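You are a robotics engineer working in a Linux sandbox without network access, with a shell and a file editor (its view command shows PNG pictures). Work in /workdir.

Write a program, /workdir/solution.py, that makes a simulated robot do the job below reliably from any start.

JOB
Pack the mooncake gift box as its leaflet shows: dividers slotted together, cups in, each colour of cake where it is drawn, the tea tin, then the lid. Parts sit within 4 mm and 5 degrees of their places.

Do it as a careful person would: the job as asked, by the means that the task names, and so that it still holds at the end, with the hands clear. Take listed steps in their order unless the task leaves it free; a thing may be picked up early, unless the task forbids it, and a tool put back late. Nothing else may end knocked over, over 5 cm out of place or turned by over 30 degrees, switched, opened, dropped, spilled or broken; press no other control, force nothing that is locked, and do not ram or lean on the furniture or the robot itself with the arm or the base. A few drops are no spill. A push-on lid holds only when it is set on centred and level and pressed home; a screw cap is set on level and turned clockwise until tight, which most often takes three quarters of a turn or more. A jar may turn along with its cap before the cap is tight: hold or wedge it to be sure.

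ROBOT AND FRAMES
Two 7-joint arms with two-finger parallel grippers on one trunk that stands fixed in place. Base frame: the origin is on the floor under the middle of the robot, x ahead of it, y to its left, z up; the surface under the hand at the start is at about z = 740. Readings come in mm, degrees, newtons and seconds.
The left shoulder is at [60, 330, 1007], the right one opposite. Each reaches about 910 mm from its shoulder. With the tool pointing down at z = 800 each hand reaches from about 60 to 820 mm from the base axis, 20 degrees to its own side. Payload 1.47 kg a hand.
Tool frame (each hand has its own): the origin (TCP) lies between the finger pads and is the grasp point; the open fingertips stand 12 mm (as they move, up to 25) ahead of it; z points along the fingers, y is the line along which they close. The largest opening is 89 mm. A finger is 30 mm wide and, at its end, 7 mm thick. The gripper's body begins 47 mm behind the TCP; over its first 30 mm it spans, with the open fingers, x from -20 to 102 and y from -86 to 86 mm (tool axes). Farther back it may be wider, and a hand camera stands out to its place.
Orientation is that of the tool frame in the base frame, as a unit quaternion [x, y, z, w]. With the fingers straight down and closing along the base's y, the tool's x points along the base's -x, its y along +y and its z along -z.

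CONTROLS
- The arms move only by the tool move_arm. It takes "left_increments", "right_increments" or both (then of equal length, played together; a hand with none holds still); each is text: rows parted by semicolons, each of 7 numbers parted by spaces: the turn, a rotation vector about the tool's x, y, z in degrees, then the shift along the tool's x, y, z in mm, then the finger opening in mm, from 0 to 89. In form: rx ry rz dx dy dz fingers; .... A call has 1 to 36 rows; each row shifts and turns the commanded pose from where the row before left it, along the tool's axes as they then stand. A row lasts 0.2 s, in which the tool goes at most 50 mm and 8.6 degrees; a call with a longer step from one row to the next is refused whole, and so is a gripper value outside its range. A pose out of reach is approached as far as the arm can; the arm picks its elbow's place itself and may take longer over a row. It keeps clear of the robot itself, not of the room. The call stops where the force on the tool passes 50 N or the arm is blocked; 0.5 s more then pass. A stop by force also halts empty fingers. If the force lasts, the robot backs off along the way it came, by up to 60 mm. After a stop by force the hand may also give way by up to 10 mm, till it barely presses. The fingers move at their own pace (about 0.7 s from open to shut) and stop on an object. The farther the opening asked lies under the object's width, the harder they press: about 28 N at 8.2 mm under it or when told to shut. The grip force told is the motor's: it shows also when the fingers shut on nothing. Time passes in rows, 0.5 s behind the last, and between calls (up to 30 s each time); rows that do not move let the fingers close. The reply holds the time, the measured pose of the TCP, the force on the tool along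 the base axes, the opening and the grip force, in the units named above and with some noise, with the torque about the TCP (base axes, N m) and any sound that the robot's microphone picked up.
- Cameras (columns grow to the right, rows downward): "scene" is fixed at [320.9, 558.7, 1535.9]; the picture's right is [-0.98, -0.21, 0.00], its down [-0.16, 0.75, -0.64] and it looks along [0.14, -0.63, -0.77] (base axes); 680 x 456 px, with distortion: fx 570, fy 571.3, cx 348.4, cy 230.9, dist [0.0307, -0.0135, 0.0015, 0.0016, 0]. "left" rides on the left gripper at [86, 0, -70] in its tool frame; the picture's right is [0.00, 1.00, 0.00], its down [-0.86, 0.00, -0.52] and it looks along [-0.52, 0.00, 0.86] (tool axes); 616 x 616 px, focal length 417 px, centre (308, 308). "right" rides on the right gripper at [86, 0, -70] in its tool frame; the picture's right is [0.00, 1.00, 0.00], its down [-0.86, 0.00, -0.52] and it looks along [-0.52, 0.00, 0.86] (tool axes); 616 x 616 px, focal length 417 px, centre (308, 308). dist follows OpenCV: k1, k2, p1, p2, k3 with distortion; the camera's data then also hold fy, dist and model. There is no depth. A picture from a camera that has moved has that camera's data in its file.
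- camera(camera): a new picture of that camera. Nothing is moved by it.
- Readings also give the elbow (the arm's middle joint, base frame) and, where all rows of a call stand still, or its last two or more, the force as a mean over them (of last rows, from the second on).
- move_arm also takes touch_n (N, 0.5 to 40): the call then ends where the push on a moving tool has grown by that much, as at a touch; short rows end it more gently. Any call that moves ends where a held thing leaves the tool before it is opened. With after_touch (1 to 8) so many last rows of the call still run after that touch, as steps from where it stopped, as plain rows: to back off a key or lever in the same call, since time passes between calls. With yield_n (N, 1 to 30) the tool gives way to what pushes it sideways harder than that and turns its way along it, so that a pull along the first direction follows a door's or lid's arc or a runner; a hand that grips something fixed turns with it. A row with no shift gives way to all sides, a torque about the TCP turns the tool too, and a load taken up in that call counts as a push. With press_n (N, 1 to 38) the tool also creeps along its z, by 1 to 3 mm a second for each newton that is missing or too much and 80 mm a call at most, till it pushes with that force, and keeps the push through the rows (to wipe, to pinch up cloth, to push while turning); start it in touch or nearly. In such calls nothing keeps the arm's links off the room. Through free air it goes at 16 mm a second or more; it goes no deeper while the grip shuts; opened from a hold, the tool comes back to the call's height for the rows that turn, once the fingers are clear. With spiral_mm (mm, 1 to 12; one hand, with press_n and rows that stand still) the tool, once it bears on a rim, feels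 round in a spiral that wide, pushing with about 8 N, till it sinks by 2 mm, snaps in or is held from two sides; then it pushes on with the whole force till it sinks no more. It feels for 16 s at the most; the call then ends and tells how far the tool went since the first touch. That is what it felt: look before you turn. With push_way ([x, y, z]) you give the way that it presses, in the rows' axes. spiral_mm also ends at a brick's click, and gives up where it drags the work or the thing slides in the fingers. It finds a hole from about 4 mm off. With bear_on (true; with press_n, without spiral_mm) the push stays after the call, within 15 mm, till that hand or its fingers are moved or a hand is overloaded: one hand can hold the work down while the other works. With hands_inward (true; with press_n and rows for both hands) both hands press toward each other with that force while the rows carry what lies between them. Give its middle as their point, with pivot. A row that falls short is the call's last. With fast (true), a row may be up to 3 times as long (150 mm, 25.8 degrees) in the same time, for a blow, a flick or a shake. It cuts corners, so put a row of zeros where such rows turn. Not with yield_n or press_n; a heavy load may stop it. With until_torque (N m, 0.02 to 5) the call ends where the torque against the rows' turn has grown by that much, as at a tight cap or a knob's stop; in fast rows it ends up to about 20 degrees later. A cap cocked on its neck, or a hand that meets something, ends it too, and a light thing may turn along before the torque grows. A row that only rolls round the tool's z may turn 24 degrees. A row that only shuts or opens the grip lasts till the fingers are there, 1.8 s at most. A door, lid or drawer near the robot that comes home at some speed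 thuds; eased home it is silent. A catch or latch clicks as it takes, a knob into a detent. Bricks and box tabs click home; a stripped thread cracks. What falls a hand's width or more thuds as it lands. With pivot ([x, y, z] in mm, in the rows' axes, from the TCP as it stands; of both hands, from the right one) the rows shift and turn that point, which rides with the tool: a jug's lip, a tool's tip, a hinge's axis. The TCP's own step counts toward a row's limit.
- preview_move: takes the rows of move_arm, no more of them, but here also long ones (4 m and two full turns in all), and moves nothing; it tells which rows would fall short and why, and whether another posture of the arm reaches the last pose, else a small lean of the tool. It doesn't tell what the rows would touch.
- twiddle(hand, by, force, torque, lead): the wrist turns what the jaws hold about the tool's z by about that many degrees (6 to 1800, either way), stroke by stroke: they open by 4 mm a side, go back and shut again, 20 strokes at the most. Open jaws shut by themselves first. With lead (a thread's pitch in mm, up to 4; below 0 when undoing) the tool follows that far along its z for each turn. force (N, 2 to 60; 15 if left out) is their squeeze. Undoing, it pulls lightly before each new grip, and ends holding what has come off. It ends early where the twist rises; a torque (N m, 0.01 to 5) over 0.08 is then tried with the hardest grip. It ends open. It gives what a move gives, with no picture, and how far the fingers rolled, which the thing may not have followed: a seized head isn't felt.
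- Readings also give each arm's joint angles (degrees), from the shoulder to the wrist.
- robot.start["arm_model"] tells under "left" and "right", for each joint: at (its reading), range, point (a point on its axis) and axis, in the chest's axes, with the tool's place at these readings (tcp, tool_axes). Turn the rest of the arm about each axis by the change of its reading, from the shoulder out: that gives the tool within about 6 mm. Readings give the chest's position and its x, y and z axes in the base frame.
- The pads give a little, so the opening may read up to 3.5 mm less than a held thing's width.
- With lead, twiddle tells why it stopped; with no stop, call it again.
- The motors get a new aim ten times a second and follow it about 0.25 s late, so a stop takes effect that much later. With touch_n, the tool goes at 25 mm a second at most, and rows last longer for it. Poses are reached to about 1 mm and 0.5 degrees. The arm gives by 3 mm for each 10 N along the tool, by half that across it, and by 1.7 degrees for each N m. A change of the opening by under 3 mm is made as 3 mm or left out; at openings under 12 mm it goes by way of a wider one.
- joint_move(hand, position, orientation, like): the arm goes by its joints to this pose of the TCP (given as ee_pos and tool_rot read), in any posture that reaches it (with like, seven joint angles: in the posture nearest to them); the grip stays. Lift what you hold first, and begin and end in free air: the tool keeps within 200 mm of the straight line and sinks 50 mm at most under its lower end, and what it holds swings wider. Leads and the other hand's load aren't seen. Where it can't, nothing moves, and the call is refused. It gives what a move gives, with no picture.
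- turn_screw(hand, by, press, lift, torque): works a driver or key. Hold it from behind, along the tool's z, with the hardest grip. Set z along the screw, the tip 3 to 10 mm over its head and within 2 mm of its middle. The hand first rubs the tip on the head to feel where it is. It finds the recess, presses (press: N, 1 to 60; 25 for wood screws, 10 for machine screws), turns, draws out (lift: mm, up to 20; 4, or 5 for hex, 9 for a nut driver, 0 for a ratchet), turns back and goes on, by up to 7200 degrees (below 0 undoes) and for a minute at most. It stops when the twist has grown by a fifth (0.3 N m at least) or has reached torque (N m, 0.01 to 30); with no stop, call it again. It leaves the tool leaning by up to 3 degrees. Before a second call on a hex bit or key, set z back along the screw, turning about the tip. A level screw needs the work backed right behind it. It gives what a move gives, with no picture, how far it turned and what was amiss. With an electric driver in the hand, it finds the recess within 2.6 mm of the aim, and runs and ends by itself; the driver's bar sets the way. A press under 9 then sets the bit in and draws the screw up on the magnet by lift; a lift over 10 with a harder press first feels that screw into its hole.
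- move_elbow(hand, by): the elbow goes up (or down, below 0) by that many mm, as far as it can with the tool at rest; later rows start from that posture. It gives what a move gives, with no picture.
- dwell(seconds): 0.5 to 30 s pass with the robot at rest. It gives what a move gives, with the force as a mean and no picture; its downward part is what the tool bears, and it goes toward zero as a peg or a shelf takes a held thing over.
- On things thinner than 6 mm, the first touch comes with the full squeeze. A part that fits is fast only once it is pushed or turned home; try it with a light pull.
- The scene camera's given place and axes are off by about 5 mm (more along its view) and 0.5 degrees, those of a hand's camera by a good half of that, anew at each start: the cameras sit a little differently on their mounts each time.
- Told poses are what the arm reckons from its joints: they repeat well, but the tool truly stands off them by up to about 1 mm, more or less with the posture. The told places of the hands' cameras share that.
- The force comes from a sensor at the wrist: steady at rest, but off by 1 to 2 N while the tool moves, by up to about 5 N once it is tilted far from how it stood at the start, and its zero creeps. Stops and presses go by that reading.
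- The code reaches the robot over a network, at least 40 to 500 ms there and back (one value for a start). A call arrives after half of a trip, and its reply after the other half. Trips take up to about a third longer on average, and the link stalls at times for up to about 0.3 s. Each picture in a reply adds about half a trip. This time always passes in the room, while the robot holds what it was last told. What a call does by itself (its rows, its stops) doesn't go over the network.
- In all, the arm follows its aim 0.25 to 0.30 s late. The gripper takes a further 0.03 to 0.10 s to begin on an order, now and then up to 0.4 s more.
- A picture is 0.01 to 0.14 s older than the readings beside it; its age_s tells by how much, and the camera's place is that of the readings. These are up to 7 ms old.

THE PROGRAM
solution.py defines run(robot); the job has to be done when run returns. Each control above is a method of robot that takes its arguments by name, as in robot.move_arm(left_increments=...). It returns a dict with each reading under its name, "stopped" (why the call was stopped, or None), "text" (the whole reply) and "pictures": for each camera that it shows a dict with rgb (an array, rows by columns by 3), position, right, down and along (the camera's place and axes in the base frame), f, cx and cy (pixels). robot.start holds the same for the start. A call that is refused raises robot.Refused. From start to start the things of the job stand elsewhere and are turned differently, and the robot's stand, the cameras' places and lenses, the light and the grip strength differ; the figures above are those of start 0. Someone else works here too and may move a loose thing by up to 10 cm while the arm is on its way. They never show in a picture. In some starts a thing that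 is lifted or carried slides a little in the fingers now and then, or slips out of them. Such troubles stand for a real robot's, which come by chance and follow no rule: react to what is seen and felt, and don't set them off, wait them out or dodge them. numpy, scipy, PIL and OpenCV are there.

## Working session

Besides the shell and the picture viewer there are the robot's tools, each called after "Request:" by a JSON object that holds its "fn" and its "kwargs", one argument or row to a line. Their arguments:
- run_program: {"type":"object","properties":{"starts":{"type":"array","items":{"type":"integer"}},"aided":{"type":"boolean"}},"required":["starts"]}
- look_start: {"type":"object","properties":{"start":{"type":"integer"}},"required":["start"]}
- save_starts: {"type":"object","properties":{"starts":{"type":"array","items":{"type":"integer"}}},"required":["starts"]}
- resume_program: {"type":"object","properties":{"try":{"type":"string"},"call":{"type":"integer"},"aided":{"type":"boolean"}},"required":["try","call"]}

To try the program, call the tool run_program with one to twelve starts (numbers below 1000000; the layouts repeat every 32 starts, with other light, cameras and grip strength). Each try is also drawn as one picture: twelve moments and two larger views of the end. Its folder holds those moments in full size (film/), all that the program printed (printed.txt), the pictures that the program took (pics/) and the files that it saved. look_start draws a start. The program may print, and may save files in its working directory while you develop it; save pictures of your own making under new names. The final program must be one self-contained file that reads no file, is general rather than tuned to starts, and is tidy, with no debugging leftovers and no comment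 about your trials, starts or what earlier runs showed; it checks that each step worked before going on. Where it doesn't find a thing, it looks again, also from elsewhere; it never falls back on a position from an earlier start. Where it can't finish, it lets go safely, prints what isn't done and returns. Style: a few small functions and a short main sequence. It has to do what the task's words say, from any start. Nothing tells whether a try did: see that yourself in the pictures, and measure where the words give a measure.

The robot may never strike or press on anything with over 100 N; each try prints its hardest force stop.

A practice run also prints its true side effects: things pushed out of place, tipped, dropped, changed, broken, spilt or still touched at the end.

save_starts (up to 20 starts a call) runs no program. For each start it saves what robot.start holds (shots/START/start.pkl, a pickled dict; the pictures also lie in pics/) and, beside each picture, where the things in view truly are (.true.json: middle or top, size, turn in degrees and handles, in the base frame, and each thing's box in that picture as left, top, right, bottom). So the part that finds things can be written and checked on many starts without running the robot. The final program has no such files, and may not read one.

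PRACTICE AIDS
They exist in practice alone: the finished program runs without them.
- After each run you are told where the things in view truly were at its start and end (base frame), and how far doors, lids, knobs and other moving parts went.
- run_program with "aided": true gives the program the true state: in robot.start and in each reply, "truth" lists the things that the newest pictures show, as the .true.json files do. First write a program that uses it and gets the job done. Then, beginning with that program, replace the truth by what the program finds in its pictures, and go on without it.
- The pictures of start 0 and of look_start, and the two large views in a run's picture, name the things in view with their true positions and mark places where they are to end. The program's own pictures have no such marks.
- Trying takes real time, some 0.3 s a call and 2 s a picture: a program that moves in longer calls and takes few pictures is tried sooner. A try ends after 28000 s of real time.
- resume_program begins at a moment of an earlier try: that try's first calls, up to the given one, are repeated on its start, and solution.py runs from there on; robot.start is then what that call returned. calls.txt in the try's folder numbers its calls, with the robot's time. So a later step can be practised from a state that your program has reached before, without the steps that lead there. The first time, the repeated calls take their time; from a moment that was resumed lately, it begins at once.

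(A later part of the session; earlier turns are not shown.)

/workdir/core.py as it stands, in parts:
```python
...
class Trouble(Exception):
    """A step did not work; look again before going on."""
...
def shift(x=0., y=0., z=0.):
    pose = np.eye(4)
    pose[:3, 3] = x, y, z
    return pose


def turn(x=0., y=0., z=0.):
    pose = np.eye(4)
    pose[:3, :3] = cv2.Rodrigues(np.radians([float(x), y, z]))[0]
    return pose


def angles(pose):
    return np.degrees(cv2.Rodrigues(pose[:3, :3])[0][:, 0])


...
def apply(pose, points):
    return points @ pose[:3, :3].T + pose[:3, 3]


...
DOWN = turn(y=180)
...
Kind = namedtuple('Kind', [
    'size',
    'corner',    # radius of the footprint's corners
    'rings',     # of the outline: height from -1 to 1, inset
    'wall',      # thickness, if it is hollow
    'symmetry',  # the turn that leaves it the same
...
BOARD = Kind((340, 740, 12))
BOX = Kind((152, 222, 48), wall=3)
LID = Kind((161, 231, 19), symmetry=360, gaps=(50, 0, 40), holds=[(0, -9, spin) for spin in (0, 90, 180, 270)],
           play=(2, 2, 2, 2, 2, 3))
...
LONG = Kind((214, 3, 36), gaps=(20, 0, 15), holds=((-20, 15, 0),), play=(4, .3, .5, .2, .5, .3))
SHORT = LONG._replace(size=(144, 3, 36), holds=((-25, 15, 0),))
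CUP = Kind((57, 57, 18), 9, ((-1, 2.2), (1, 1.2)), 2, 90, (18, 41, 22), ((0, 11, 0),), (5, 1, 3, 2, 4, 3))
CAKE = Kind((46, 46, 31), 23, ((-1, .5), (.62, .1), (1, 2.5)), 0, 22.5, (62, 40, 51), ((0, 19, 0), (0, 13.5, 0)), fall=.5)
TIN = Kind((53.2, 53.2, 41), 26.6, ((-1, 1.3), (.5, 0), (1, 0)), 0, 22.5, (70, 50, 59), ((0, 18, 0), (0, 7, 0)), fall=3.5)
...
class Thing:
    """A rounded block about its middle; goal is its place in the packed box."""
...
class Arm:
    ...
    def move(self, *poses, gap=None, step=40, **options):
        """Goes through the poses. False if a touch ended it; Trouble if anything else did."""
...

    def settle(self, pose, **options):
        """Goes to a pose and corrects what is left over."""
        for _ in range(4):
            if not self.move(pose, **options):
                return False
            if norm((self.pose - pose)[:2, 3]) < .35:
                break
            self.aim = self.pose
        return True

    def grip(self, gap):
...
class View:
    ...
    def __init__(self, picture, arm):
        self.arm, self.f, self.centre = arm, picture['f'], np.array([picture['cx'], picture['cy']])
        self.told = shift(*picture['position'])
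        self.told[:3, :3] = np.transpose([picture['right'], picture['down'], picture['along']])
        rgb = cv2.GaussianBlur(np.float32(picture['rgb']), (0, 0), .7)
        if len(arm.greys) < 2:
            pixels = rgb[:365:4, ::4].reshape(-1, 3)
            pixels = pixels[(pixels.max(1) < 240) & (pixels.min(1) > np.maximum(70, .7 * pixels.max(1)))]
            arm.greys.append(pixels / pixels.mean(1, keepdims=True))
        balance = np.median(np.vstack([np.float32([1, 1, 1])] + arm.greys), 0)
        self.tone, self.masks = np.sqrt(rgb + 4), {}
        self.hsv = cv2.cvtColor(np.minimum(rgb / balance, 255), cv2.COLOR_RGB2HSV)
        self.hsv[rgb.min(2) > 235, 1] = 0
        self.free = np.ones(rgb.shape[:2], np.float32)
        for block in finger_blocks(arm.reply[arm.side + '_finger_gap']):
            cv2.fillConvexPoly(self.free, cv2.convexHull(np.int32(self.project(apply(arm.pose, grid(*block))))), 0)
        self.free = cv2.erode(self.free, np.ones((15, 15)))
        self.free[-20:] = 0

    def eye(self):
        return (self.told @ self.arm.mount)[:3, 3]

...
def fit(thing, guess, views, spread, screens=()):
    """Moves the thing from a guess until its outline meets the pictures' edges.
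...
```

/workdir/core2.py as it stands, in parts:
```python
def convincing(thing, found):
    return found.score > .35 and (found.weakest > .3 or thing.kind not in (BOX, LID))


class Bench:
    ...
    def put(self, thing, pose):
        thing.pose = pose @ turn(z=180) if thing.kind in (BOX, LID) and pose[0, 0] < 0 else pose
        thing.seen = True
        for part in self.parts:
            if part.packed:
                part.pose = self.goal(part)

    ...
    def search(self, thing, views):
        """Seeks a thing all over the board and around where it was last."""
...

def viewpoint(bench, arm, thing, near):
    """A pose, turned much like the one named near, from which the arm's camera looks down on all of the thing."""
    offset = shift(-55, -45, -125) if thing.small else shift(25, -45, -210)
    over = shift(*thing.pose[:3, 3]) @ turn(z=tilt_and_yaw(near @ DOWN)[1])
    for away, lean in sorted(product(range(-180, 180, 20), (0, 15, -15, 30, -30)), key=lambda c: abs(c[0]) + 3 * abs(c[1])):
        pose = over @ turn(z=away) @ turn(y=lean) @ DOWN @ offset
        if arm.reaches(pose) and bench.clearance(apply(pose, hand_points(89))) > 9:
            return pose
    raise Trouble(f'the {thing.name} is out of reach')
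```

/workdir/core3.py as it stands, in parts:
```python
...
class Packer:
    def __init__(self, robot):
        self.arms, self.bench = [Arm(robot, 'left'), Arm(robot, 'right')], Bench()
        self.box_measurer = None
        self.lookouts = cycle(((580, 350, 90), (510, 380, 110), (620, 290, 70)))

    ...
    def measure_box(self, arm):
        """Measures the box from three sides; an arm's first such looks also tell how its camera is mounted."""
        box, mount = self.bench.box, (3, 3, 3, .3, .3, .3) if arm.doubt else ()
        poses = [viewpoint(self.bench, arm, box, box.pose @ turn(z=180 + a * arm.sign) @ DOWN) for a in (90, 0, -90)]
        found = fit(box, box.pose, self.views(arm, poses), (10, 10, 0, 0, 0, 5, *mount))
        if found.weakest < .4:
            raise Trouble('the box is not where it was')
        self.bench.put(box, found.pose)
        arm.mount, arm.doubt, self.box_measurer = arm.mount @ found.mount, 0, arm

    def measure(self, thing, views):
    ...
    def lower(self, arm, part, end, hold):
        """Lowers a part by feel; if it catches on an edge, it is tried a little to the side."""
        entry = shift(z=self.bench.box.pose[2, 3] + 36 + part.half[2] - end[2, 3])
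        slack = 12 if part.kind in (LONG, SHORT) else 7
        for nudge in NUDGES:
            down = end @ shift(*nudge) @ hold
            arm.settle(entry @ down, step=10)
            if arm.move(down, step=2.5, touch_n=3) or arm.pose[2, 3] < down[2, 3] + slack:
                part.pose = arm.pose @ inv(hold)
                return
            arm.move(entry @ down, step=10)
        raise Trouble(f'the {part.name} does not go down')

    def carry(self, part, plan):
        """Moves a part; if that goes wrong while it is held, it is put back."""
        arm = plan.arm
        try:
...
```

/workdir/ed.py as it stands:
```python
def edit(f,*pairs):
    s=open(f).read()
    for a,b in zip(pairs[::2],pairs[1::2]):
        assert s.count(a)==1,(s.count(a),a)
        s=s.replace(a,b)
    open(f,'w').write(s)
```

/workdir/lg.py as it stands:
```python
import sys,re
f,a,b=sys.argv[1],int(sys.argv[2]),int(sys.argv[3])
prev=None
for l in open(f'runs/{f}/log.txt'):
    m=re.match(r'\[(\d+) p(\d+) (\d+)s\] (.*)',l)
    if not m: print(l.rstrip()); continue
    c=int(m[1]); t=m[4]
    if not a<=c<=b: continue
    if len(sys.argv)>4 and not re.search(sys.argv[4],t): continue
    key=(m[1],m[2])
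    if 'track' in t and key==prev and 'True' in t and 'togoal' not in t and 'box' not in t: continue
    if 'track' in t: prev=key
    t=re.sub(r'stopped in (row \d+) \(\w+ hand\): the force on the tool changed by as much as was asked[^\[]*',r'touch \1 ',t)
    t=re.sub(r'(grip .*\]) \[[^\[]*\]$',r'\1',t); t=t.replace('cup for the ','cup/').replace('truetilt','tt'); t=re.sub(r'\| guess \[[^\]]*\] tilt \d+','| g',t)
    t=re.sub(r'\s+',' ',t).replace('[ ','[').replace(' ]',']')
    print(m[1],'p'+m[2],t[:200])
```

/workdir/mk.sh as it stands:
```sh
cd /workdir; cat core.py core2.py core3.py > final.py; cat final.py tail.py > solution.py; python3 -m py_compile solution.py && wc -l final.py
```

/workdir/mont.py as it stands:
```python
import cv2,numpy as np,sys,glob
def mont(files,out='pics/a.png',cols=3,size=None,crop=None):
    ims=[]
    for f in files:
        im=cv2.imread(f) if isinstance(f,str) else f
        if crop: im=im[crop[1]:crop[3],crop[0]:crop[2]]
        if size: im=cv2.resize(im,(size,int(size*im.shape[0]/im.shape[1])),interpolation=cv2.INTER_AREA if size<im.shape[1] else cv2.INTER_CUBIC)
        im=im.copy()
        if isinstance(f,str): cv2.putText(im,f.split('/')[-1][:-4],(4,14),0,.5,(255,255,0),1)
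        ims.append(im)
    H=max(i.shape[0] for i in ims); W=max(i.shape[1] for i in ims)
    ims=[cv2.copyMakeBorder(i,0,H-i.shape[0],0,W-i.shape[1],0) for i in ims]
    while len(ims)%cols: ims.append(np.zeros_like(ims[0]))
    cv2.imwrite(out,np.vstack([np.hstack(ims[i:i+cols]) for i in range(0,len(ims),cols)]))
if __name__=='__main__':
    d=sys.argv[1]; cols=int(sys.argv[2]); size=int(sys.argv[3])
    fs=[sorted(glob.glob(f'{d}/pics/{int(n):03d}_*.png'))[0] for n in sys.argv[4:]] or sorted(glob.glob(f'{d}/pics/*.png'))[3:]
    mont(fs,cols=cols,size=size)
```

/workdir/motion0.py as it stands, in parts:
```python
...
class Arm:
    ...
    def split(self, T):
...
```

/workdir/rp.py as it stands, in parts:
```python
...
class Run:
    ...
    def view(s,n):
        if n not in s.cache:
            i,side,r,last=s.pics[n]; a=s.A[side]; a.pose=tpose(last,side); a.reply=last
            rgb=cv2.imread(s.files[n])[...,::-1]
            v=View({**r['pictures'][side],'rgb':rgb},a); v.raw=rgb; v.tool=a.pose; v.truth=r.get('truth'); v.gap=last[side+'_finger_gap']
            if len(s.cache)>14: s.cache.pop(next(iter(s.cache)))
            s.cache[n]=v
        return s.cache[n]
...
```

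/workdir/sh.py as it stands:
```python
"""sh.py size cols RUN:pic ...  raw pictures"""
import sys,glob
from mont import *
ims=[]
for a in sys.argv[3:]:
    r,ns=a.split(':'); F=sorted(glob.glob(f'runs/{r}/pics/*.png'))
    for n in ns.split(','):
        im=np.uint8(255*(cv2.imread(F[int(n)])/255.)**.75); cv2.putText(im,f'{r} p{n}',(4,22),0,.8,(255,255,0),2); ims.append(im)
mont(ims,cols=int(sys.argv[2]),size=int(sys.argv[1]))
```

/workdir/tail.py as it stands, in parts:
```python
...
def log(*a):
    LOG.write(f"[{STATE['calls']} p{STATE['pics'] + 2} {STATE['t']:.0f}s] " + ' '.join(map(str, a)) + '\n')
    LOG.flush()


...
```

View /workdir/pics/a.png

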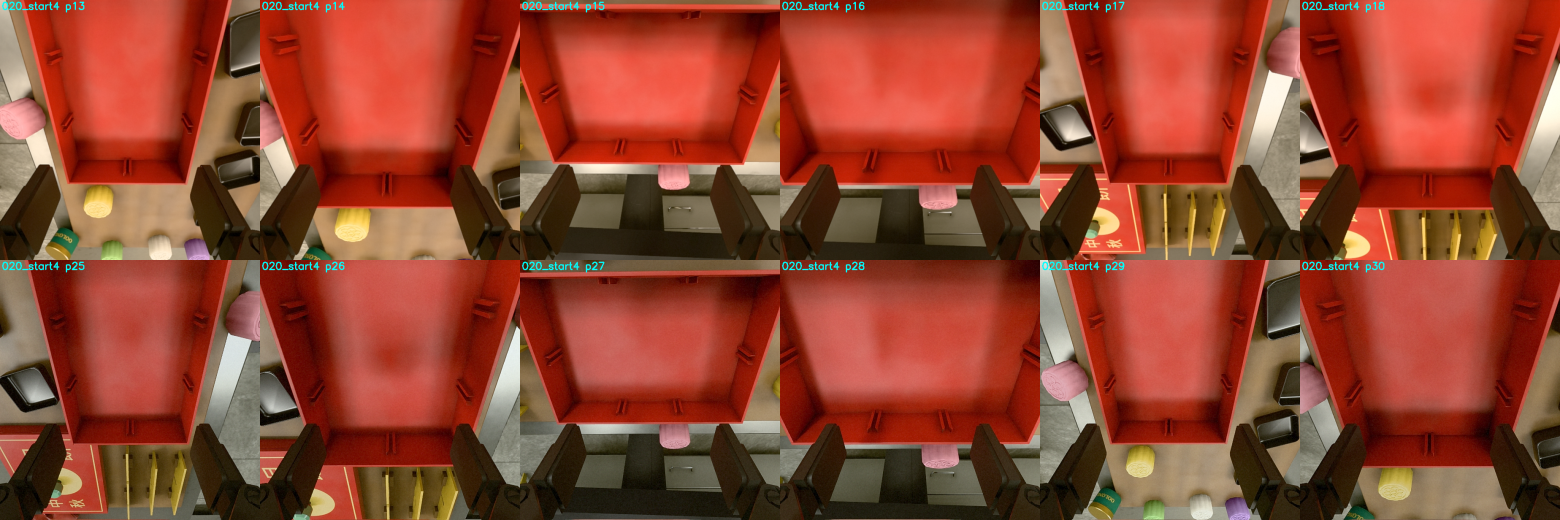

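```bash
cd /workdir && cat > c1.py <<'E'
from rp import *
np.set_printoptions(precision=2)
REF={'020_start4':{'left':[2.68,-3.49,-0.63,-0.03,0.04,-0.22],'right':[1.36,-2.9,-6.3,0.07,-0.23,0.1]},'020_start1':{'left':[-0.41,-0.28,3.87,-0.39,0.03,0.16],'right':[-2.85,-3.4,-2.98,-0.48,0.2,0]}}
CAM=shift(86,0,-70); CAM[:3,:3]=np.transpose([[0,1,0],[-.856,0,-.517],[-.517,0,.856]])
def err(M,Mref):
    out=[]
    for p in ([0,0,20],[0,0,95],[55,45,125]):
        p=np.array(p,float); q=apply(inv(CAM@Mref),p); C=CAM@M; d=C[:3,:3]@q
        out.append((C[:3,3]+d*(p[2]-C[2,3])/d[2]-p)[:2])
    return np.concatenate(out)
for name in sys.argv[1:]:
    R=Run(name); box=Thing('b',BOX,'red','pale red')
    T=[t for n in range(3,10) for t in R.pics[n][2].get('truth') or [] if t['name']=='mooncake box'][0]
    B=shift(*T['centre'])@turn(z=T['yaw']+90)
    for side,a in R.A.items():
        ns={k:[int(m[1]) for m in re.finditer(rf'p(\d+) \d+s\] CALVIEW {side} box {k}',R.log)] for k in ('mid','near')}
        ns['far']=[n for n in range(7,13) if R.pics[n][1]==side]
        V={k:[R.view(n) for n in v] for k,v in ns.items()}
        res={}
        for lab,ks,passes,sp in (('all',('far','mid','near'),2,3),('old',('far',),1,1),('far2',('far',),2,3),('f+m',('far','mid'),2,3),('f+n',('far','near'),2,3),('f+n 1',('far','near'),2,1),('f+n once',('far','near'),1,5)):
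            a.mount=np.eye(4); a.doubt=6; P=B@shift(3,-2)
            for i in range(passes):
                f=fit(box,P,sum((V[k] for k in ks),[]),(10,10,0,0,0,5,*(sp*np.array([3,3,3,.3,.3,.3])))); a.mount=a.mount@f.mount; a.doubt=0; P=f.pose
            res[lab]=a.mount,f
        r=REF.get(name,{}).get(side); ref=shift(*r[:3])@turn(*r[3:]) if r else res['all'][0]
        print(name,side,r)
        for lab,(M,f) in res.items(): print('   %-8s'%lab,M[:3,3],angles(M),'err',err(M,ref).round(1),'box',(f.pose-B)[:2,3].round(1),'%.2f/%.2f'%(f.score,f.weakest),flush=True)
E
export OMP_NUM_THREADS=1 OPENBLAS_NUM_THREADS=1
(python3 c1.py 020_start4 020_start12 020_start14 > o1.txt 2>&1 &) ; python3 c1.py 020_start1 020_start15 020_start16 > o2.txt 2>&1; sleep 5; cat o1.txt o2.txt | tr -s ' '
```

```text
020_start4 left [2.68, -3.49, -0.63, -0.03, 0.04, -0.22]
 all [ 2.29 -3.44 -1.2 ] [-0.17 0.19 -0.49] err [-0.7 0.1 -0.6 0.1 -0.1 -0.1] box [ 1.3 -0.3] 0.87/0.86
 old [ 2.31 -2.19 -0.04] [ 0.11 0.11 -0. ] err [-1.1 -0.3 -1. -0.1 -1.1 0.2] box [ 1.2 -0.1] 0.95/0.91
 far2 [ 2.71 -3.36 -0.39] [-0.07 0.05 -0.07] err [-0.2 -0. -0.3 0.1 -0.5 0.3] box [ 1. -0.2] 0.91/0.87
 f+m [ 2.48 -3.48 -1.05] [-0.16 0.14 -0.41] err [-0.6 0.1 -0.5 0.1 -0.2 -0. ] box [ 1.3 -0.4] 0.88/0.87
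 f+n [ 2.29 -2.12 -0.38] [ 0.07 0.2 -0.41] err [-1.5 0. -1.2 0.1 -0.9 -0. ] box [ 1.2 -0.2] 0.87/0.86
 f+n 1 [ 2.19 -1.97 -0.46] [ 0.12 0.16 -0.14] err [-1.5 -0.3 -1.2 -0.1 -1. 0.1] box [ 1.2 -0.2] 0.87/0.86
 f+n once [ 2.28 -1.9 -0.2 ] [ 0.14 0.17 -0.25] err [-1.5 -0.1 -1.2 0. -1. 0.1] box [ 1.3 -0.1] 0.94/0.92
020_start4 right [1.36, -2.9, -6.3, 0.07, -0.23, 0.1]
 all [ 0.98 -2.62 -6.39] [ 0.05 -0.09 -0.21] err [-0.5 0.1 -0.4 0. -0.1 -0.3] box [ 0.2 -0. ] 0.89/0.87
 old [ 0.28 -1.45 -2.75] [0.11 0.06 0.01] err [-0.7 -0.4 -1.7 -0.1 -2.4 -0.7] box [ 0. -0.4] 0.95/0.92
 far2 [ 0.92 -3.13 -5.72] [-0.02 -0.08 -0.12] err [ 0.2 0. -0.1 0. -0.1 -0.3] box [ 0.1 -0.1] 0.89/0.80
 f+m [ 1.02 -2.67 -6.29] [ 0.03 -0.09 -0.27] err [-0.5 0.2 -0.4 0.1 -0.1 -0.3] box [0.1 0. ] 0.91/0.89
 f+n [ 0.77 -2.71 -6.65] [ 0.05 -0.05 -0.23] err [-0.4 -0. -0.3 -0. 0.2 -0.3] box [ 0.3 -0.1] 0.87/0.83
 f+n 1 [ 0.72 -2.27 -6.38] [ 0.15 -0.06 -0.05] err [-0.6 -0.2 -0.4 -0.1 -0.1 -0.2] box [ 0.3 -0.2] 0.87/0.82
 f+n once [ 0.87 -2.52 -6.11] [ 0.05 -0.08 -0.22] err [-0.5 0. -0.5 -0. -0.2 -0.4] box [0.2 0. ] 0.95/0.94
020_start12 left None
 all [0.4 0.62 1.02] [ 0.34 0.14 -0.25] err [ 0. 0. 0. 0. -0. 0.] box [ 0.8 -0.4] 0.93/0.88
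 old [ 0.74 -1.18 0.87] [ 0.07 0.04 -0. ] err [1.6 0. 1. 0.1 0.6 0.2] box [ 0.7 -0.6] 0.97/0.92
 far2 [ 0.51 -0.16 1.67] [0.28 0.09 0.05] err [ 1. -0.1 0.6 0. 0. 0.1] box [ 0.7 -0.3] 0.93/0.89
 f+m [0.49 0.89 1.16] [ 0.38 0.14 -0.34] err [-0.2 0.1 -0.2 0.1 -0.1 -0. ] box [ 0.8 -0.4] 0.92/0.87
 f+n [0.29 0.77 1.09] [ 0.4 0.13 -0.08] err [-0. -0.2 0. -0.1 -0.1 0.1] box [ 0.7 -0.3] 0.93/0.89
 f+n 1 [0.35 0.3 0.87] [ 0.29 0.11 -0.08] err [ 0.2 -0.2 0.2 -0.1 0. 0.1] box [ 0.7 -0.3] 0.94/0.89
 f+n once [0.47 0.7 1.33] [ 0.38 0.1 -0.16] err [ 0.1 -0. 0. -0. -0.1 0. ] box [ 0.7 -0.3] 0.97/0.94
020_start12 right None
 all [-2.89 -0.67 -2.12] [0.03 0.18 0.28] err [-0. 0. 0. 0. 0. 0.] box [0.2 0.2] 0.92/0.87
 old [-1.18 -0.51 -0.85] [ 0.04 -0.04 -0. ] err [ 0.2 1.4 -0.2 0.9 -0.5 0.4] box [0.3 0. ] 0.97/0.94
 far2 [-3.01 -0.43 -0.76] [0.09 0.26 0.21] err [ 0.3 0.1 -0.1 0.1 -0.4 -0.2] box [0.3 0.1] 0.95/0.91
 f+m [-2.98 -0.87 -2.15] [-0.02 0.22 0.14] err [ 0.1 0.1 0. 0. 0.1 -0.2] box [0.2 0.3] 0.93/0.88
 f+n [-2.8 -0.1 -1.66] [0.15 0.16 0.35] err [-0.3 0. -0.3 0.1 -0.4 0.1] box [0.3 0.1] 0.93/0.89
 f+n 1 [-2.56 -0.29 -1.67] [0.08 0.16 0.09] err [-0.2 0.4 -0.3 0.2 -0.2 -0. ] box [0.3 0.2] 0.92/0.88
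 f+n once [-2.63 0.01 -1.35] [0.14 0.18 0.08] err [-0.3 0.3 -0.4 0.2 -0.4 -0.1] box [0.2 0.1] 0.97/0.94
020_start14 left None
 all [-0.1 4.79 -4.05] [ 0.02 -0.03 -0.42] err [0. 0. 0. 0. 0. 0.] box [ 0.3 -0.4] 0.93/0.92
 old [-0.39 2.84 -2.37] [-0.15 0.01 0.02] err [ 2.4 -0.4 1.4 -0. 0.2 -0. ] box [ 0.4 -0.5] 0.98/0.96
 far2 [-0.54 3.42 -3.33] [-0.12 0.01 0. ] err [ 1.5 -0.5 0.9 -0.2 0.2 0. ] box [ 0.3 -0.5] 0.96/0.93
 f+m [-0.37 4.99 -4.01] [ 0.06 0.02 -0.39] err [-0.2 -0.2 -0.1 -0.1 -0.1 -0. ] box [ 0.1 -0.4] 0.94/0.93
 f+n [-0.14 4.76 -4.08] [ 0.03 -0.04 -0.37] err [ 0.1 -0.1 0.1 -0. 0. 0. ] box [ 0.4 -0.4] 0.95/0.91
 f+n 1 [-0.25 4.67 -4.18] [ 0.03 -0.06 -0.16] err [ 0.1 -0.3 0.2 -0.2 -0. 0.1] box [ 0.5 -0.4] 0.94/0.91
 f+n once [-0.15 4.96 -3.72] [ 0.09 -0.04 -0.31] err [ 0.1 -0.1 0. -0. -0.1 0. ] box [ 0.4 -0.5] 0.98/0.95
020_start14 right None
 all [-0.86 4.65 -0.83] [ 0.11 -0.2 -0.49] err [-0. 0. -0. -0. 0. 0.] box [0. 0.] 0.94/0.92
 old [-1.51 2.64 0.31] [-0.14 -0.09 0. ] err [ 2.2 -0.6 1.2 -0.2 0.2 0. ] box [-0.1 -0.2] 0.98/0.95
 far2 [-0.54 3.93 -0.01] [ 0.03 -0.27 -0.14] err [ 0.9 0. 0.4 0.2 -0.2 0.4] box [-0.2 -0.2] 0.96/0.93
 f+m [-1.03 5.05 -0.67] [ 0.17 -0.15 -0.51] err [-0.3 -0.1 -0.2 -0. -0.2 -0. ] box [-0. -0.] 0.95/0.93
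 f+n [-0.8 4.64 -0.86] [ 0.12 -0.22 -0.41] err [ 0. -0. 0. 0. -0. 0.1] box [-0. 0.] 0.94/0.91
 f+n 1 [-0.9 4.42 -1.11] [ 0.08 -0.25 -0.17] err [ 0.2 -0.3 0.2 -0.1 -0. 0.3] box [ 0. -0.] 0.94/0.90
 f+n once [-0.7 4.8 -0.54] [ 0.16 -0.24 -0.31] err [ 0. -0. -0. 0.1 -0.2 0.2] box [-0.1 -0.1] 0.97/0.94
020_start1 left [-0.41, -0.28, 3.87, -0.39, 0.03, 0.16]
 all [-0.2 -0.33 3.42] [-0.49 -0.02 0.17] err [-0.4 0.1 -0.3 0. -0.2 0.2] box [ 0.3 -0.2] 0.93/0.90
 old [0.01 1.75 3.38] [-0.13 -0.04 0.01] err [-2.1 0.4 -1.3 0.2 -0.7 0.3] box [ 0.5 -0.1] 0.97/0.96
 far2 [-0.04 0.12 3.94] [-0.41 -0. 0. ] err [-0.6 0.4 -0.5 0.2 -0.4 0.1] box [ 0.5 -0.1] 0.96/0.94
 f+m [-0.07 0.14 3.44] [-0.42 -0.03 0.07] err [-0.8 0.3 -0.6 0.1 -0.3 0.2] box [ 0.3 -0.2] 0.94/0.92
 f+n [-0.26 -0.49 3.46] [-0.51 -0.02 0.24] err [-0.2 0. -0.2 0. -0.1 0.2] box [ 0.4 -0.1] 0.94/0.91
 f+n 1 [-0.25 -0.01 3.72] [-0.41 0. 0.15] err [-0.5 0.1 -0.4 0.1 -0.3 0.1] box [ 0.4 -0.2] 0.94/0.91
 f+n once [-0.2 0.07 3.95] [-0.4 0.01 0.07] err [-0.5 0.2 -0.4 0.1 -0.3 0.1] box [ 0.4 -0.2] 0.97/0.95
020_start1 right [-2.85, -3.4, -2.98, -0.48, 0.2, 0]
 all [-3.12 -2.74 -3.32] [-0.4 0.21 0.25] err [-0.8 -0.4 -0.4 -0.2 -0.4 0.2] box [ 0.9 -0.1] 0.91/0.86
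 old [-1.26 -0.41 -1.67] [ 0.01 -0.04 -0.01] err [-2.1 1.1 -1.6 0.8 -1.6 0.8] box [1. 0.1] 0.97/0.94
 far2 [-2.91 -2.03 -2.35] [-0.24 0.23 0.14] err [-0.9 -0.1 -0.7 0.1 -0.8 0.3] box [ 1. -0.3] 0.93/0.88
 f+m [-3.24 -2.78 -3.41] [-0.41 0.22 0.32] err [-0.8 -0.5 -0.4 -0.3 -0.4 0.3] box [ 0.9 -0.1] 0.92/0.88
 f+n [-3.18 -2.24 -2.98] [-0.3 0.26 0.16] err [-1. -0.3 -0.6 -0.1 -0.6 0.2] box [ 0.9 -0.3] 0.92/0.86
 f+n 1 [-3.08 -1.83 -2.77] [-0.21 0.25 0.1 ] err [-1.2 -0.2 -0.8 -0. -0.7 0.2] box [ 0.9 -0.3] 0.91/0.83
 f+n once [-2.98 -1.84 -2.53] [-0.23 0.25 0.02] err [-1.2 -0. -0.9 0. -0.8 0.1] box [ 1. -0.3] 0.96/0.92
020_start15 left None
 all [ 2.75 -1.03 2.09] [ 0.07 0.13 -0.14] err [ 0. 0. -0. 0. -0. -0.] box [ 0.5 -0.2] 0.93/0.91
 old [ 2.6 -1.11 1.72] [0.06 0.12 0.01] err [-0. -0.3 0.1 -0.2 0.1 0.1] box [ 0.6 -0.3] 0.97/0.95
 far2 [ 2.19 -1.34 2.56] [0.06 0.22 0.09] err [ 0.6 -0.5 0.3 -0.2 -0. -0.1] box [ 0.6 -0.2] 0.97/0.94
 f+m [ 2.74 -0.95 2.08] [ 0.07 0.15 -0.19] err [-0.1 0. -0.1 0. -0. -0. ] box [ 0.6 -0.2] 0.93/0.91
 f+n [ 2.64 -0.8 2.18] [0.13 0.12 0.05] err [-0.1 -0.2 -0. -0.1 -0.2 0.1] box [ 0.5 -0.1] 0.96/0.92
 f+n 1 [ 2.67 -0.93 2.13] [0.1 0.12 0.02] err [-0. -0.2 0. -0.1 -0.1 0.1] box [ 0.5 -0.1] 0.96/0.92
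 f+n once [ 2.69 -0.78 2.32] [ 0.14 0.13 -0.01] err [-0. -0.1 -0. -0. -0.2 0.1] box [ 0.5 -0.2] 0.98/0.94
020_start15 right None
 all [-0.9 -0.06 0.47] [-0.23 0.08 -0.21] err [ 0. 0. 0. -0. -0. -0.] box [0.7 1.5] 0.91/0.90
 old [-0.42 0.53 0.79] [-0.06 -0.03 -0. ] err [-0.2 0.1 -0.1 0.2 -0.3 0.4] box [0.8 1.5] 0.97/0.95
 far2 [-0.78 -1.13 0.88] [-0.37 0.04 0.03] err [ 1.2 -0.1 0.7 0. 0.2 0.1] box [0.8 1.5] 0.94/0.90
 f+m [-0.98 0.32 0.72] [-0.17 0.12 -0.28] err [-0.3 0. -0.2 0. -0.2 -0.1] box [0.7 1.4] 0.92/0.90
 f+n [-1.02 -0.42 0.19] [-0.28 0.07 -0.1 ] err [ 0.2 -0.2 0.2 -0.1 0.2 0. ] box [0.8 1.6] 0.92/0.89
 f+n 1 [-1.02 -0.06 0.32] [-0.19 0.05 -0.01] err [ 0.1 -0.3 0.1 -0.1 0. 0.1] box [0.7 1.6] 0.92/0.89
 f+n once [-0.94 -0.06 0.59] [-0.2 0.07 -0.1 ] err [ 0.1 -0.1 0.1 -0.1 -0. 0.1] box [0.8 1.6] 0.97/0.94
020_start16 left None
 all [ 1.18 -3.73 -2.3 ] [ 0.04 0.08 -0.1 ] err [ 0. -0. -0. -0. -0. -0.] box [1.5 1.6] 0.93/0.89
 old [ 1.25 -2.52 -0.47] [ 0.16 0.07 -0.01] err [-0.7 0. -1. 0.1 -1.5 -0.1] box [1.6 1.7] 0.96/0.92
 far2 [ 1.73 -3.21 -1.36] [ 0.12 -0.02 -0.04] err [-0.1 0.3 -0.3 0.2 -0.6 0.2] box [1.7 1.7] 0.93/0.86
 f+m [ 1.46 -3.83 -2.33] [ 0.02 0.02 -0.08] err [ 0. 0.1 0. 0.1 -0. 0.1] box [1.6 1.6] 0.92/0.89
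 f+n [ 1.18 -3.91 -2.37] [ 0.01 0.08 -0.16] err [ 0.1 0. 0.1 -0. 0.1 -0.1] box [1.6 1.7] 0.92/0.87
 f+n 1 [ 1.11 -3.64 -2.27] [ 0.07 0.07 -0.04] err [-0. -0.1 -0. -0.1 -0.1 -0. ] box [1.6 1.7] 0.92/0.87
 f+n once [ 1.19 -3.42 -1.85] [ 0.09 0.07 -0.12] err [-0.1 0. -0.2 -0. -0.3 -0.1] box [1.6 1.7] 0.97/0.93
020_start16 right None
 all [-2.62 0.62 -2.88] [-0.08 0.42 -0.11] err [0. 0. 0. 0. 0. 0.] box [0.6 0.6] 0.93/0.92
 old [-0.28 0.52 -1.68] [-0.02 0.02 0.01] err [ 0.6 1.4 0.2 1. -0.4 0.9] box [0.7 0.5] 0.97/0.94
 far2 [-1.46 0.23 -2.27] [-0.07 0.19 0.15] err [ 0.7 0.5 0.4 0.4 -0.1 0.6] box [0.7 0.6] 0.95/0.91
 f+m [-2.56 0.39 -2.96] [-0.13 0.42 -0.13] err [0.1 0.1 0.1 0. 0.1 0. ] box [0.6 0.6] 0.93/0.92
 f+n [-2.65 1.05 -2.59] [ 0.01 0.44 -0.17] err [-0.2 0. -0.2 0. -0.1 -0. ] box [0.6 0.7] 0.94/0.91
 f+n 1 [-2.52 1. -2.7 ] [ 0.01 0.38 -0.04] err [-0.2 -0. -0.1 -0. -0.2 0.1] box [0.6 0.7] 0.94/0.91
 f+n once [-2.46 1.21 -2.31] [ 0.05 0.4 -0.14] err [-0.2 0.1 -0.2 0.1 -0.3 -0. ] box [0.6 0.6] 0.97/0.94
```

```bash
cd /workdir && python3 lg.py 019_start4 0 212 'search cup|track cup.*yellow|TROUBLE' | cut -c1-160; python3 lg.py 019_start10 449 550 | cut -c1-220; python3 sh.py 400 4 019_start4:5,6,49,50,53,54,74,75
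```

```text
24 p12  search cup/yellow cake [833.2 -293. 761.] 0
24 p12  search cup/pink cake [754. -206.2 761.] 0
24 p12  search cup/green cake [759.7 -103.1 761.] 0
24 p12  search cup/white cake [717.6 63.2 761.] 0
24 p12  search cup/purple cake [764. -24.4 761.] 0
64 p22 TROUBLE stopped in row 6 (left hand): the held thing left the tool; the commanded pose is now the measured one
90 p32  track cup/yellow cake False 0.10/0.03/0.32 [834. -292.8 761.] tilt 0 ERR [-2. 3.2 0.] tt 0 dyaw 0.2
90 p32  search cup/yellow cake [699.1 112.3 766.2] 23
151 p50  track cup/yellow cake False 0.28/0.31/0.10 [697.6 112.9 756.7] tilt 24 ERR [-18.4 48.9 -4.3] tt 0 dyaw 0.1
151 p50 TROUBLE the cup/yellow cake is not where it was thought to be
175 p60  track cup/yellow cake True 0.35/0.35/0.22 [698. 116. 761.] tilt 0 ERR [-18. 52. 0.] tt 0 dyaw -0.2
175 p60 TROUBLE no hand can get at the cup/yellow cake
198 p70  track cup/yellow cake False 0.33/0.37/0.19 [697.8 115.3 761.] tilt 0 ERR [-18.2 51.3 0.] tt 0 dyaw -0.4
198 p70  search cup/yellow cake [832.7 -293.5 761.] 0
209 p75  track cup/yellow cake True 0.60/0.45/0.55 [834.3 -294.7 761.] tilt 0 ERR [-1.7 1.3 0.] tt 0 dyaw 0.6
452 p132  track tea tin True 0.85/0.83/0.79 [544.9 -101. 772.5] tilt 0 ERR [0.9 0. 0.5] tt 0
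452 p132 PLAN tea tin left lean 0 [-41.6 131.6 575.] [-33.5 59.2 419.9] to [470.3 58.6 780.]
459 p132  grip 50 (1.5s): 53.8 18.8 [545.4 -101.2 807.4] [0.9, -0.6, 0.6]
462 p133  held tea tin 0.84 moved [0.5 0.1 0.5] [0.1 1. 0.] [470.3 59.1 856.7] tilt 1 ERR [0.3 0.1 -0.3] tt 0 | g ERR [-0.1 -0.2 -0.8] tt 0
462 p133  hoverbox 0.77/0.48 [506.9 61.2 776.] tilt 0 ERR [-0.1 0.2 0.] tt 0 dyaw 0.3
468 p133  grip 59 (1.5s): 58.9 0.0 [471.7 59.5 815.8] [0.6, -0.4, 0.7]
480 p138  rebox 0.94/0.90 [-0.3 -0.] [507.3 60.7 776.] tilt 0 ERR [0.3 -0.3 0.] tt 0 dyaw 0.2
480 p138  track tea tin True 0.52/0.69/0.46 [473. 59.9 776.5] tilt 0 ERR [1. -0.1 0.5] tt 0 togoal [3. 1.1 0.]
484 p140  track tea tin True 0.66/0.60/0.64 [472.7 59.6 776.5] tilt 0 ERR [0.7 -0.4 0.5] tt 0 togoal [2.7 0.8 0.]
484 p140 PLAN tea tin left lean 0 [-33.2 126.5 420.9] [-33.5 194.2 419.7] to [470.1 58.7 780.]
491 p140  grip 50 (1.8s): 54.1 17.8 [473.1 58.9 814.1] [1.0, 2.2, 11.9]
493 p140  grip 50 (1.4s): 54.1 17.7 [469.9 59.6 883.5] [0.9, -0.2, -0.2]
493 p140 TROUBLE the left arm fell short
495 p140  stop: touch row 31 [473.5, 59.8, 814.7] [1.0, -0.3, 0.6]
496 p140  grip 59 (1.6s): 58.9 0.0 [473.5 59.8 814.7] [1.1, -0.5, 0.7]
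508 p144  track lid True 0.89/0.71/0.83 [622.6 303.4 761.5] tilt 0 ERR [-0.4 -0.6 0.] tt 0 dyaw 0.4
508 p144  track box True 0.81/0.79/0.66 [506.8 60.2 776.] tilt 0
514 p147  rebox 0.96/0.93 [-0.3 -0.7] [506.4 59.6 776.] tilt 0 ERR [-0.6 -1.4 0.] tt 0 dyaw 0.3
521 p150  rebox 0.95/0.93 [0.8 1.1] [507.2 60.6 776.] tilt 0 ERR [0.2 -0.4 0.] tt 0 dyaw 0.3
521 p150  track tea tin True 0.59/0.69/0.51 [472.6 60.4 776.5] tilt 0 ERR [-0.4 0.4 0.5] tt 0 togoal [2.6 1.7 0.]
525 p152  track tea tin True 0.65/0.59/0.63 [473.5 60.1 776.5] tilt 0 ERR [0.5 0.1 0.5] tt 0 togoal [3.5 1.4 0.]
525 p152 PLAN tea tin left lean 0 [-33.1 126.4 421.3] [-33.5 59.3 419.8] to [470.1 58.5 780.]
527 p152  stop: touch row 17 [473.6, 60.0, 813.4] [0.9, -0.4, 1.6]
528 p152  grip 50 (1.9s): 53.8 18.6 [473.2 59.4 814.6] [0.1, 0.2, 4.6]
531 p153  held tea tin 0.79 moved [0.6 0. -3.1] [0.1 0.1 -0.] [471. 58.8 853.6] tilt 0 ERR [0. 0.8 -0.4] tt 0 | g ERR [-0.6 0.5 2.7] tt 0
531 p153  hoverbox 0.82/0.57 [506.8 60.8 776.] tilt 0 ERR [-0.2 -0.2 0.] tt 0 dyaw 0.4
537 p153  grip 59 (1.6s): 58.9 0.1 [469.8 58.4 815.5] [1.0, 0.1, 0.2]
549 p158  rebox 0.96/0.94 [-0. 0.1] [507.2 60.7 776.] tilt 0 ERR [0.2 -0.3 0.] tt 0 dyaw 0.3
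549 p158  track tea tin True 0.51/0.71/0.47 [470.9 58.3 776.5] tilt 0 ERR [0.9 0.3 0.5] tt 0 togoal [0.9 -0.3 0.]
549 p158 PACKED tea tin
```

View /workdir/pics/a.png

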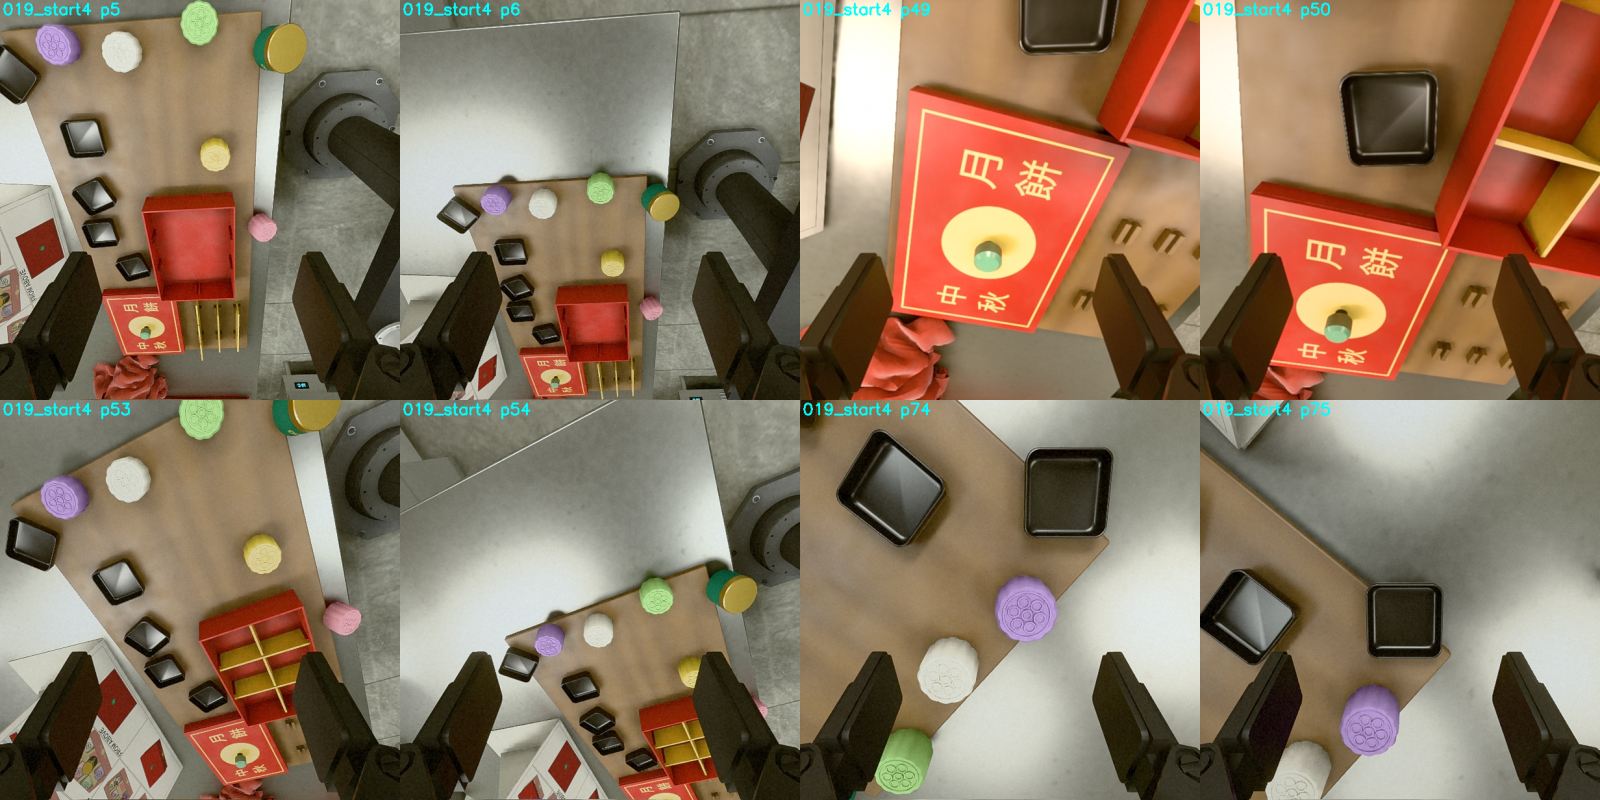

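```bash
cd /workdir && python3 - <<'E'
import re,glob,numpy as np
np.set_printoptions(suppress=True,precision=2,linewidth=200)
from collections import defaultdict
S=defaultdict(list);E=defaultdict(list)
for f in sorted(glob.glob('runs/01[4-9]*/log.txt')):
    plan=None
    for l in open(f):
        m=re.search(r'track (.*?) (True|False) ([\d.]+)/([\d.]+)/([\d.]+) .*ERR \[(.*?)\]',l)
        if m:
            k='cup' if 'cup' in m[1] else 'cake' if 'cake' in m[1] else m[1]
            e=np.linalg.norm([float(x) for x in m[6].split()])
            S[k,e<9].append([float(m[i]) for i in (3,4,5)])
        m=re.search(r'PLAN (\w+ cake|tea tin) \w+ lean 0 .* to \[(.*?)\]',l)
        if m: plan=m[1],np.array([float(x) for x in m[2].split()])
        m=re.search(r'grip (51|59) .*?\[(.*?)\]',l[10:])
        if m and plan:
            E[plan[0][-3:]].append(np.linalg.norm((np.array([float(x) for x in m[2].split()])-plan[1])[:2])); plan=None
for k in sorted(S):
    a=np.array(S[k]); print(k,len(a))
    if k[1]: print('  lowest score',a[a[:,0].argsort()[:6]].tolist()); print('  lowest weakest',a[a[:,2].argsort()[:6]].tolist())
    else: print('  ',a[a[:,0].argsort()[::-1][:8]].tolist())
for k in E: print(k,np.sort(E[k]))
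E
```

```text
('box', np.True_) 4
  lowest score [[0.64, 0.7, 0.59], [0.68, 0.61, 0.67], [0.72, 0.83, 0.61], [0.75, 0.73, 0.67]]
  lowest weakest [[0.64, 0.7, 0.59], [0.72, 0.83, 0.61], [0.75, 0.73, 0.67], [0.68, 0.61, 0.67]]
('cake', np.True_) 77
  lowest score [[0.44, 0.32, 0.43], [0.57, 0.93, 0.49], [0.57, 0.53, 0.52], [0.59, 0.56, 0.59], [0.62, 0.68, 0.56], [0.62, 0.65, 0.57]]
  lowest weakest [[0.44, 0.32, 0.43], [0.57, 0.93, 0.49], [0.57, 0.53, 0.52], [0.62, 0.68, 0.56], [0.66, 0.94, 0.57], [0.62, 0.65, 0.57]]
('cup', np.False_) 3
   [[0.35, 0.35, 0.22], [0.33, 0.37, 0.19], [0.28, 0.31, 0.1]]
('cup', np.True_) 65
  lowest score [[0.1, 0.03, 0.32], [0.56, 0.73, 0.52], [0.58, 0.71, 0.51], [0.59, 0.31, 0.46], [0.6, 0.45, 0.55], [0.64, 0.77, 0.58]]
  lowest weakest [[0.1, 0.03, 0.32], [0.59, 0.31, 0.46], [0.58, 0.71, 0.51], [0.69, 0.46, 0.52], [0.71, 0.63, 0.52], [0.56, 0.73, 0.52]]
('lid', np.True_) 25
  lowest score [[0.68, 0.46, 0.53], [0.69, 0.3, 0.57], [0.69, 0.3, 0.55], [0.69, 0.3, 0.55], [0.77, 0.61, 0.7], [0.77, 0.6, 0.7]]
  lowest weakest [[0.68, 0.46, 0.53], [0.82, 0.86, 0.55], [0.85, 0.92, 0.55], [0.69, 0.3, 0.55], [0.69, 0.3, 0.55], [0.69, 0.3, 0.57]]
('long divider', np.True_) 10
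  lowest score [[0.76, 0.55, 0.73], [0.77, 0.6, 0.61], [0.79, 0.57, 0.77], [0.81, 0.6, 0.75], [0.81, 0.61, 0.72], [0.9, 0.95, 0.87]]
  lowest weakest [[0.77, 0.6, 0.61], [0.81, 0.61, 0.72], [0.76, 0.55, 0.73], [0.81, 0.6, 0.75], [0.79, 0.57, 0.77], [0.93, 0.94, 0.82]]
('short divider', np.True_) 25
  lowest score [[0.53, 0.45, 0.51], [0.58, 0.42, 0.57], [0.61, 0.23, 0.51], [0.62, 0.39, 0.58], [0.64, 0.29, 0.48], [0.68, 0.47, 0.54]]
  lowest weakest [[0.68, 0.47, 0.47], [0.64, 0.29, 0.48], [0.61, 0.23, 0.51], [0.53, 0.45, 0.51], [0.68, 0.47, 0.54], [0.75, 0.84, 0.55]]
('tea tin', np.True_) 18
  lowest score [[0.42, 0.51, 0.38], [0.47, 0.63, 0.41], [0.51, 0.71, 0.47], [0.52, 0.69, 0.46], [0.59, 0.69, 0.51], [0.62, 0.55, 0.55]]
  lowest weakest [[0.42, 0.51, 0.38], [0.47, 0.63, 0.41], [0.52, 0.69, 0.46], [0.51, 0.71, 0.47], [0.59, 0.69, 0.51], [0.7, 0.76, 0.54]]
ake [0.1  0.1  0.2  0.22 0.22 0.22 0.32 0.32 0.41 0.45 0.5  0.5  0.5  0.58 0.63 0.63 0.7  0.76 0.85 0.89 0.92 1.   1.04 1.36 1.49 2.45 2.83]
tin [0.14 0.3  0.32 0.5  0.67 1.66 3.57]
```

```bash
cd /workdir && cat ed.py && python3 - <<'E'
from ed import edit
edit('core.py',
'''    def settle(self, pose, **options):
        """Goes to a pose and corrects what is left over."""
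        for _ in range(4):
            if not self.move(pose, **options):
                return False
            if norm((self.pose - pose)[:2, 3]) < .35:
                break
            self.aim = self.pose
        return True
''','''    def settle(self, pose):
        """Corrects how far the hand was left beside a pose; its height stays."""
        for _ in range(3):
            if norm((self.pose - pose)[:2, 3]) > .35:
                self.aim, pose = (shift(z=self.aim[2, 3] - p[2, 3]) @ p for p in (self.pose, pose))
                self.move(pose)
''',
"np.array([picture['cx'], picture['cy']])","np.array([picture['cx'], picture['cy']]) - .5",
"CAKE = Kind((46, 46, 31), 23, ((-1, .5), (.62, .1), (1, 2.5)),","CAKE = Kind((46, 46, 31), 23, ((-1, .8), (.62, .4), (1, 2.8)),")
edit('core2.py',
"(found.weakest > .3 or thing.kind not in (BOX, LID))","(found.weakest > .28 or thing.kind in (BOARD, LONG, SHORT))",
'''def viewpoint(bench, arm, thing, near):
    """A pose, turned much like the one named near, from which the arm's camera looks down on all of the thing."""
    offset = shift(-55, -45, -125) if thing.small else shift(25, -45, -210)
''','''def viewpoint(bench, arm, thing, near, low=False):
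    """A pose, turned much like the one named near, from which the arm's camera looks down on the thing."""
    offset = shift(-25, 0, -110) if low else shift(-55, -45, -125) if thing.small else shift(25, -45, -210)
''')
edit('core3.py',
"cycle(((580, 350, 90), (510, 380, 110), (620, 290, 70)))","cycle(((580, 350, 90), (560, 370, 105), (620, 300, 75)))",
'''        """Measures the box from three sides; an arm's first such looks also tell how its camera is mounted."""
        box, mount = self.bench.box, (3, 3, 3, .3, .3, .3) if arm.doubt else ()
        poses = [viewpoint(self.bench, arm, box, box.pose @ turn(z=180 + a * arm.sign) @ DOWN) for a in (90, 0, -90)]
        found = fit(box, box.pose, self.views(arm, poses), (10, 10, 0, 0, 0, 5, *mount))
        if found.weakest < .4:
            raise Trouble('the box is not where it was')
        self.bench.put(box, found.pose)
        arm.mount, arm.doubt, self.box_measurer = arm.mount @ found.mount, 0, arm
''','''        """Measures the box from three sides; at first from two heights, which tells how the camera is mounted."""
        box = self.bench.box
        heights, mount = ((False, True), (9, 9, 9, .9, .9, .9)) if arm.doubt else ((False,), ())
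        views = self.views(arm, [viewpoint(self.bench, arm, box, box.pose @ turn(z=side * arm.sign) @ DOWN, low)
                                 for side in (270, 180, 90) for low in heights])
        for _ in heights:
            found = fit(box, box.pose, views, (10, 10, 0, 0, 0, 5, *mount))
            if found.weakest < .4:
                raise Trouble('the box is not where it was')
            self.bench.put(box, found.pose)
            arm.mount, arm.doubt, self.box_measurer = arm.mount @ found.mount, 0, arm
''',
'''            arm.settle(entry @ down, step=10)
            if arm.move(down, step=2.5, touch_n=3) or arm.pose[2, 3] < down[2, 3] + slack:
''','''            arm.move(entry @ down, step=10)
            arm.settle(down)
            if arm.move(down, step=2.5, touch_n=3) or arm.pose[2, 3] < down[2, 3] + slack:
                if part.small:
                    arm.settle(end @ hold)
''')
E
sh mk.sh
```

```text
def edit(f,*pairs):
    s=open(f).read()
    for a,b in zip(pairs[::2],pairs[1::2]):
        assert s.count(a)==1,(s.count(a),a)
        s=s.replace(a,b)
    open(f,'w').write(s)
785 final.py
```

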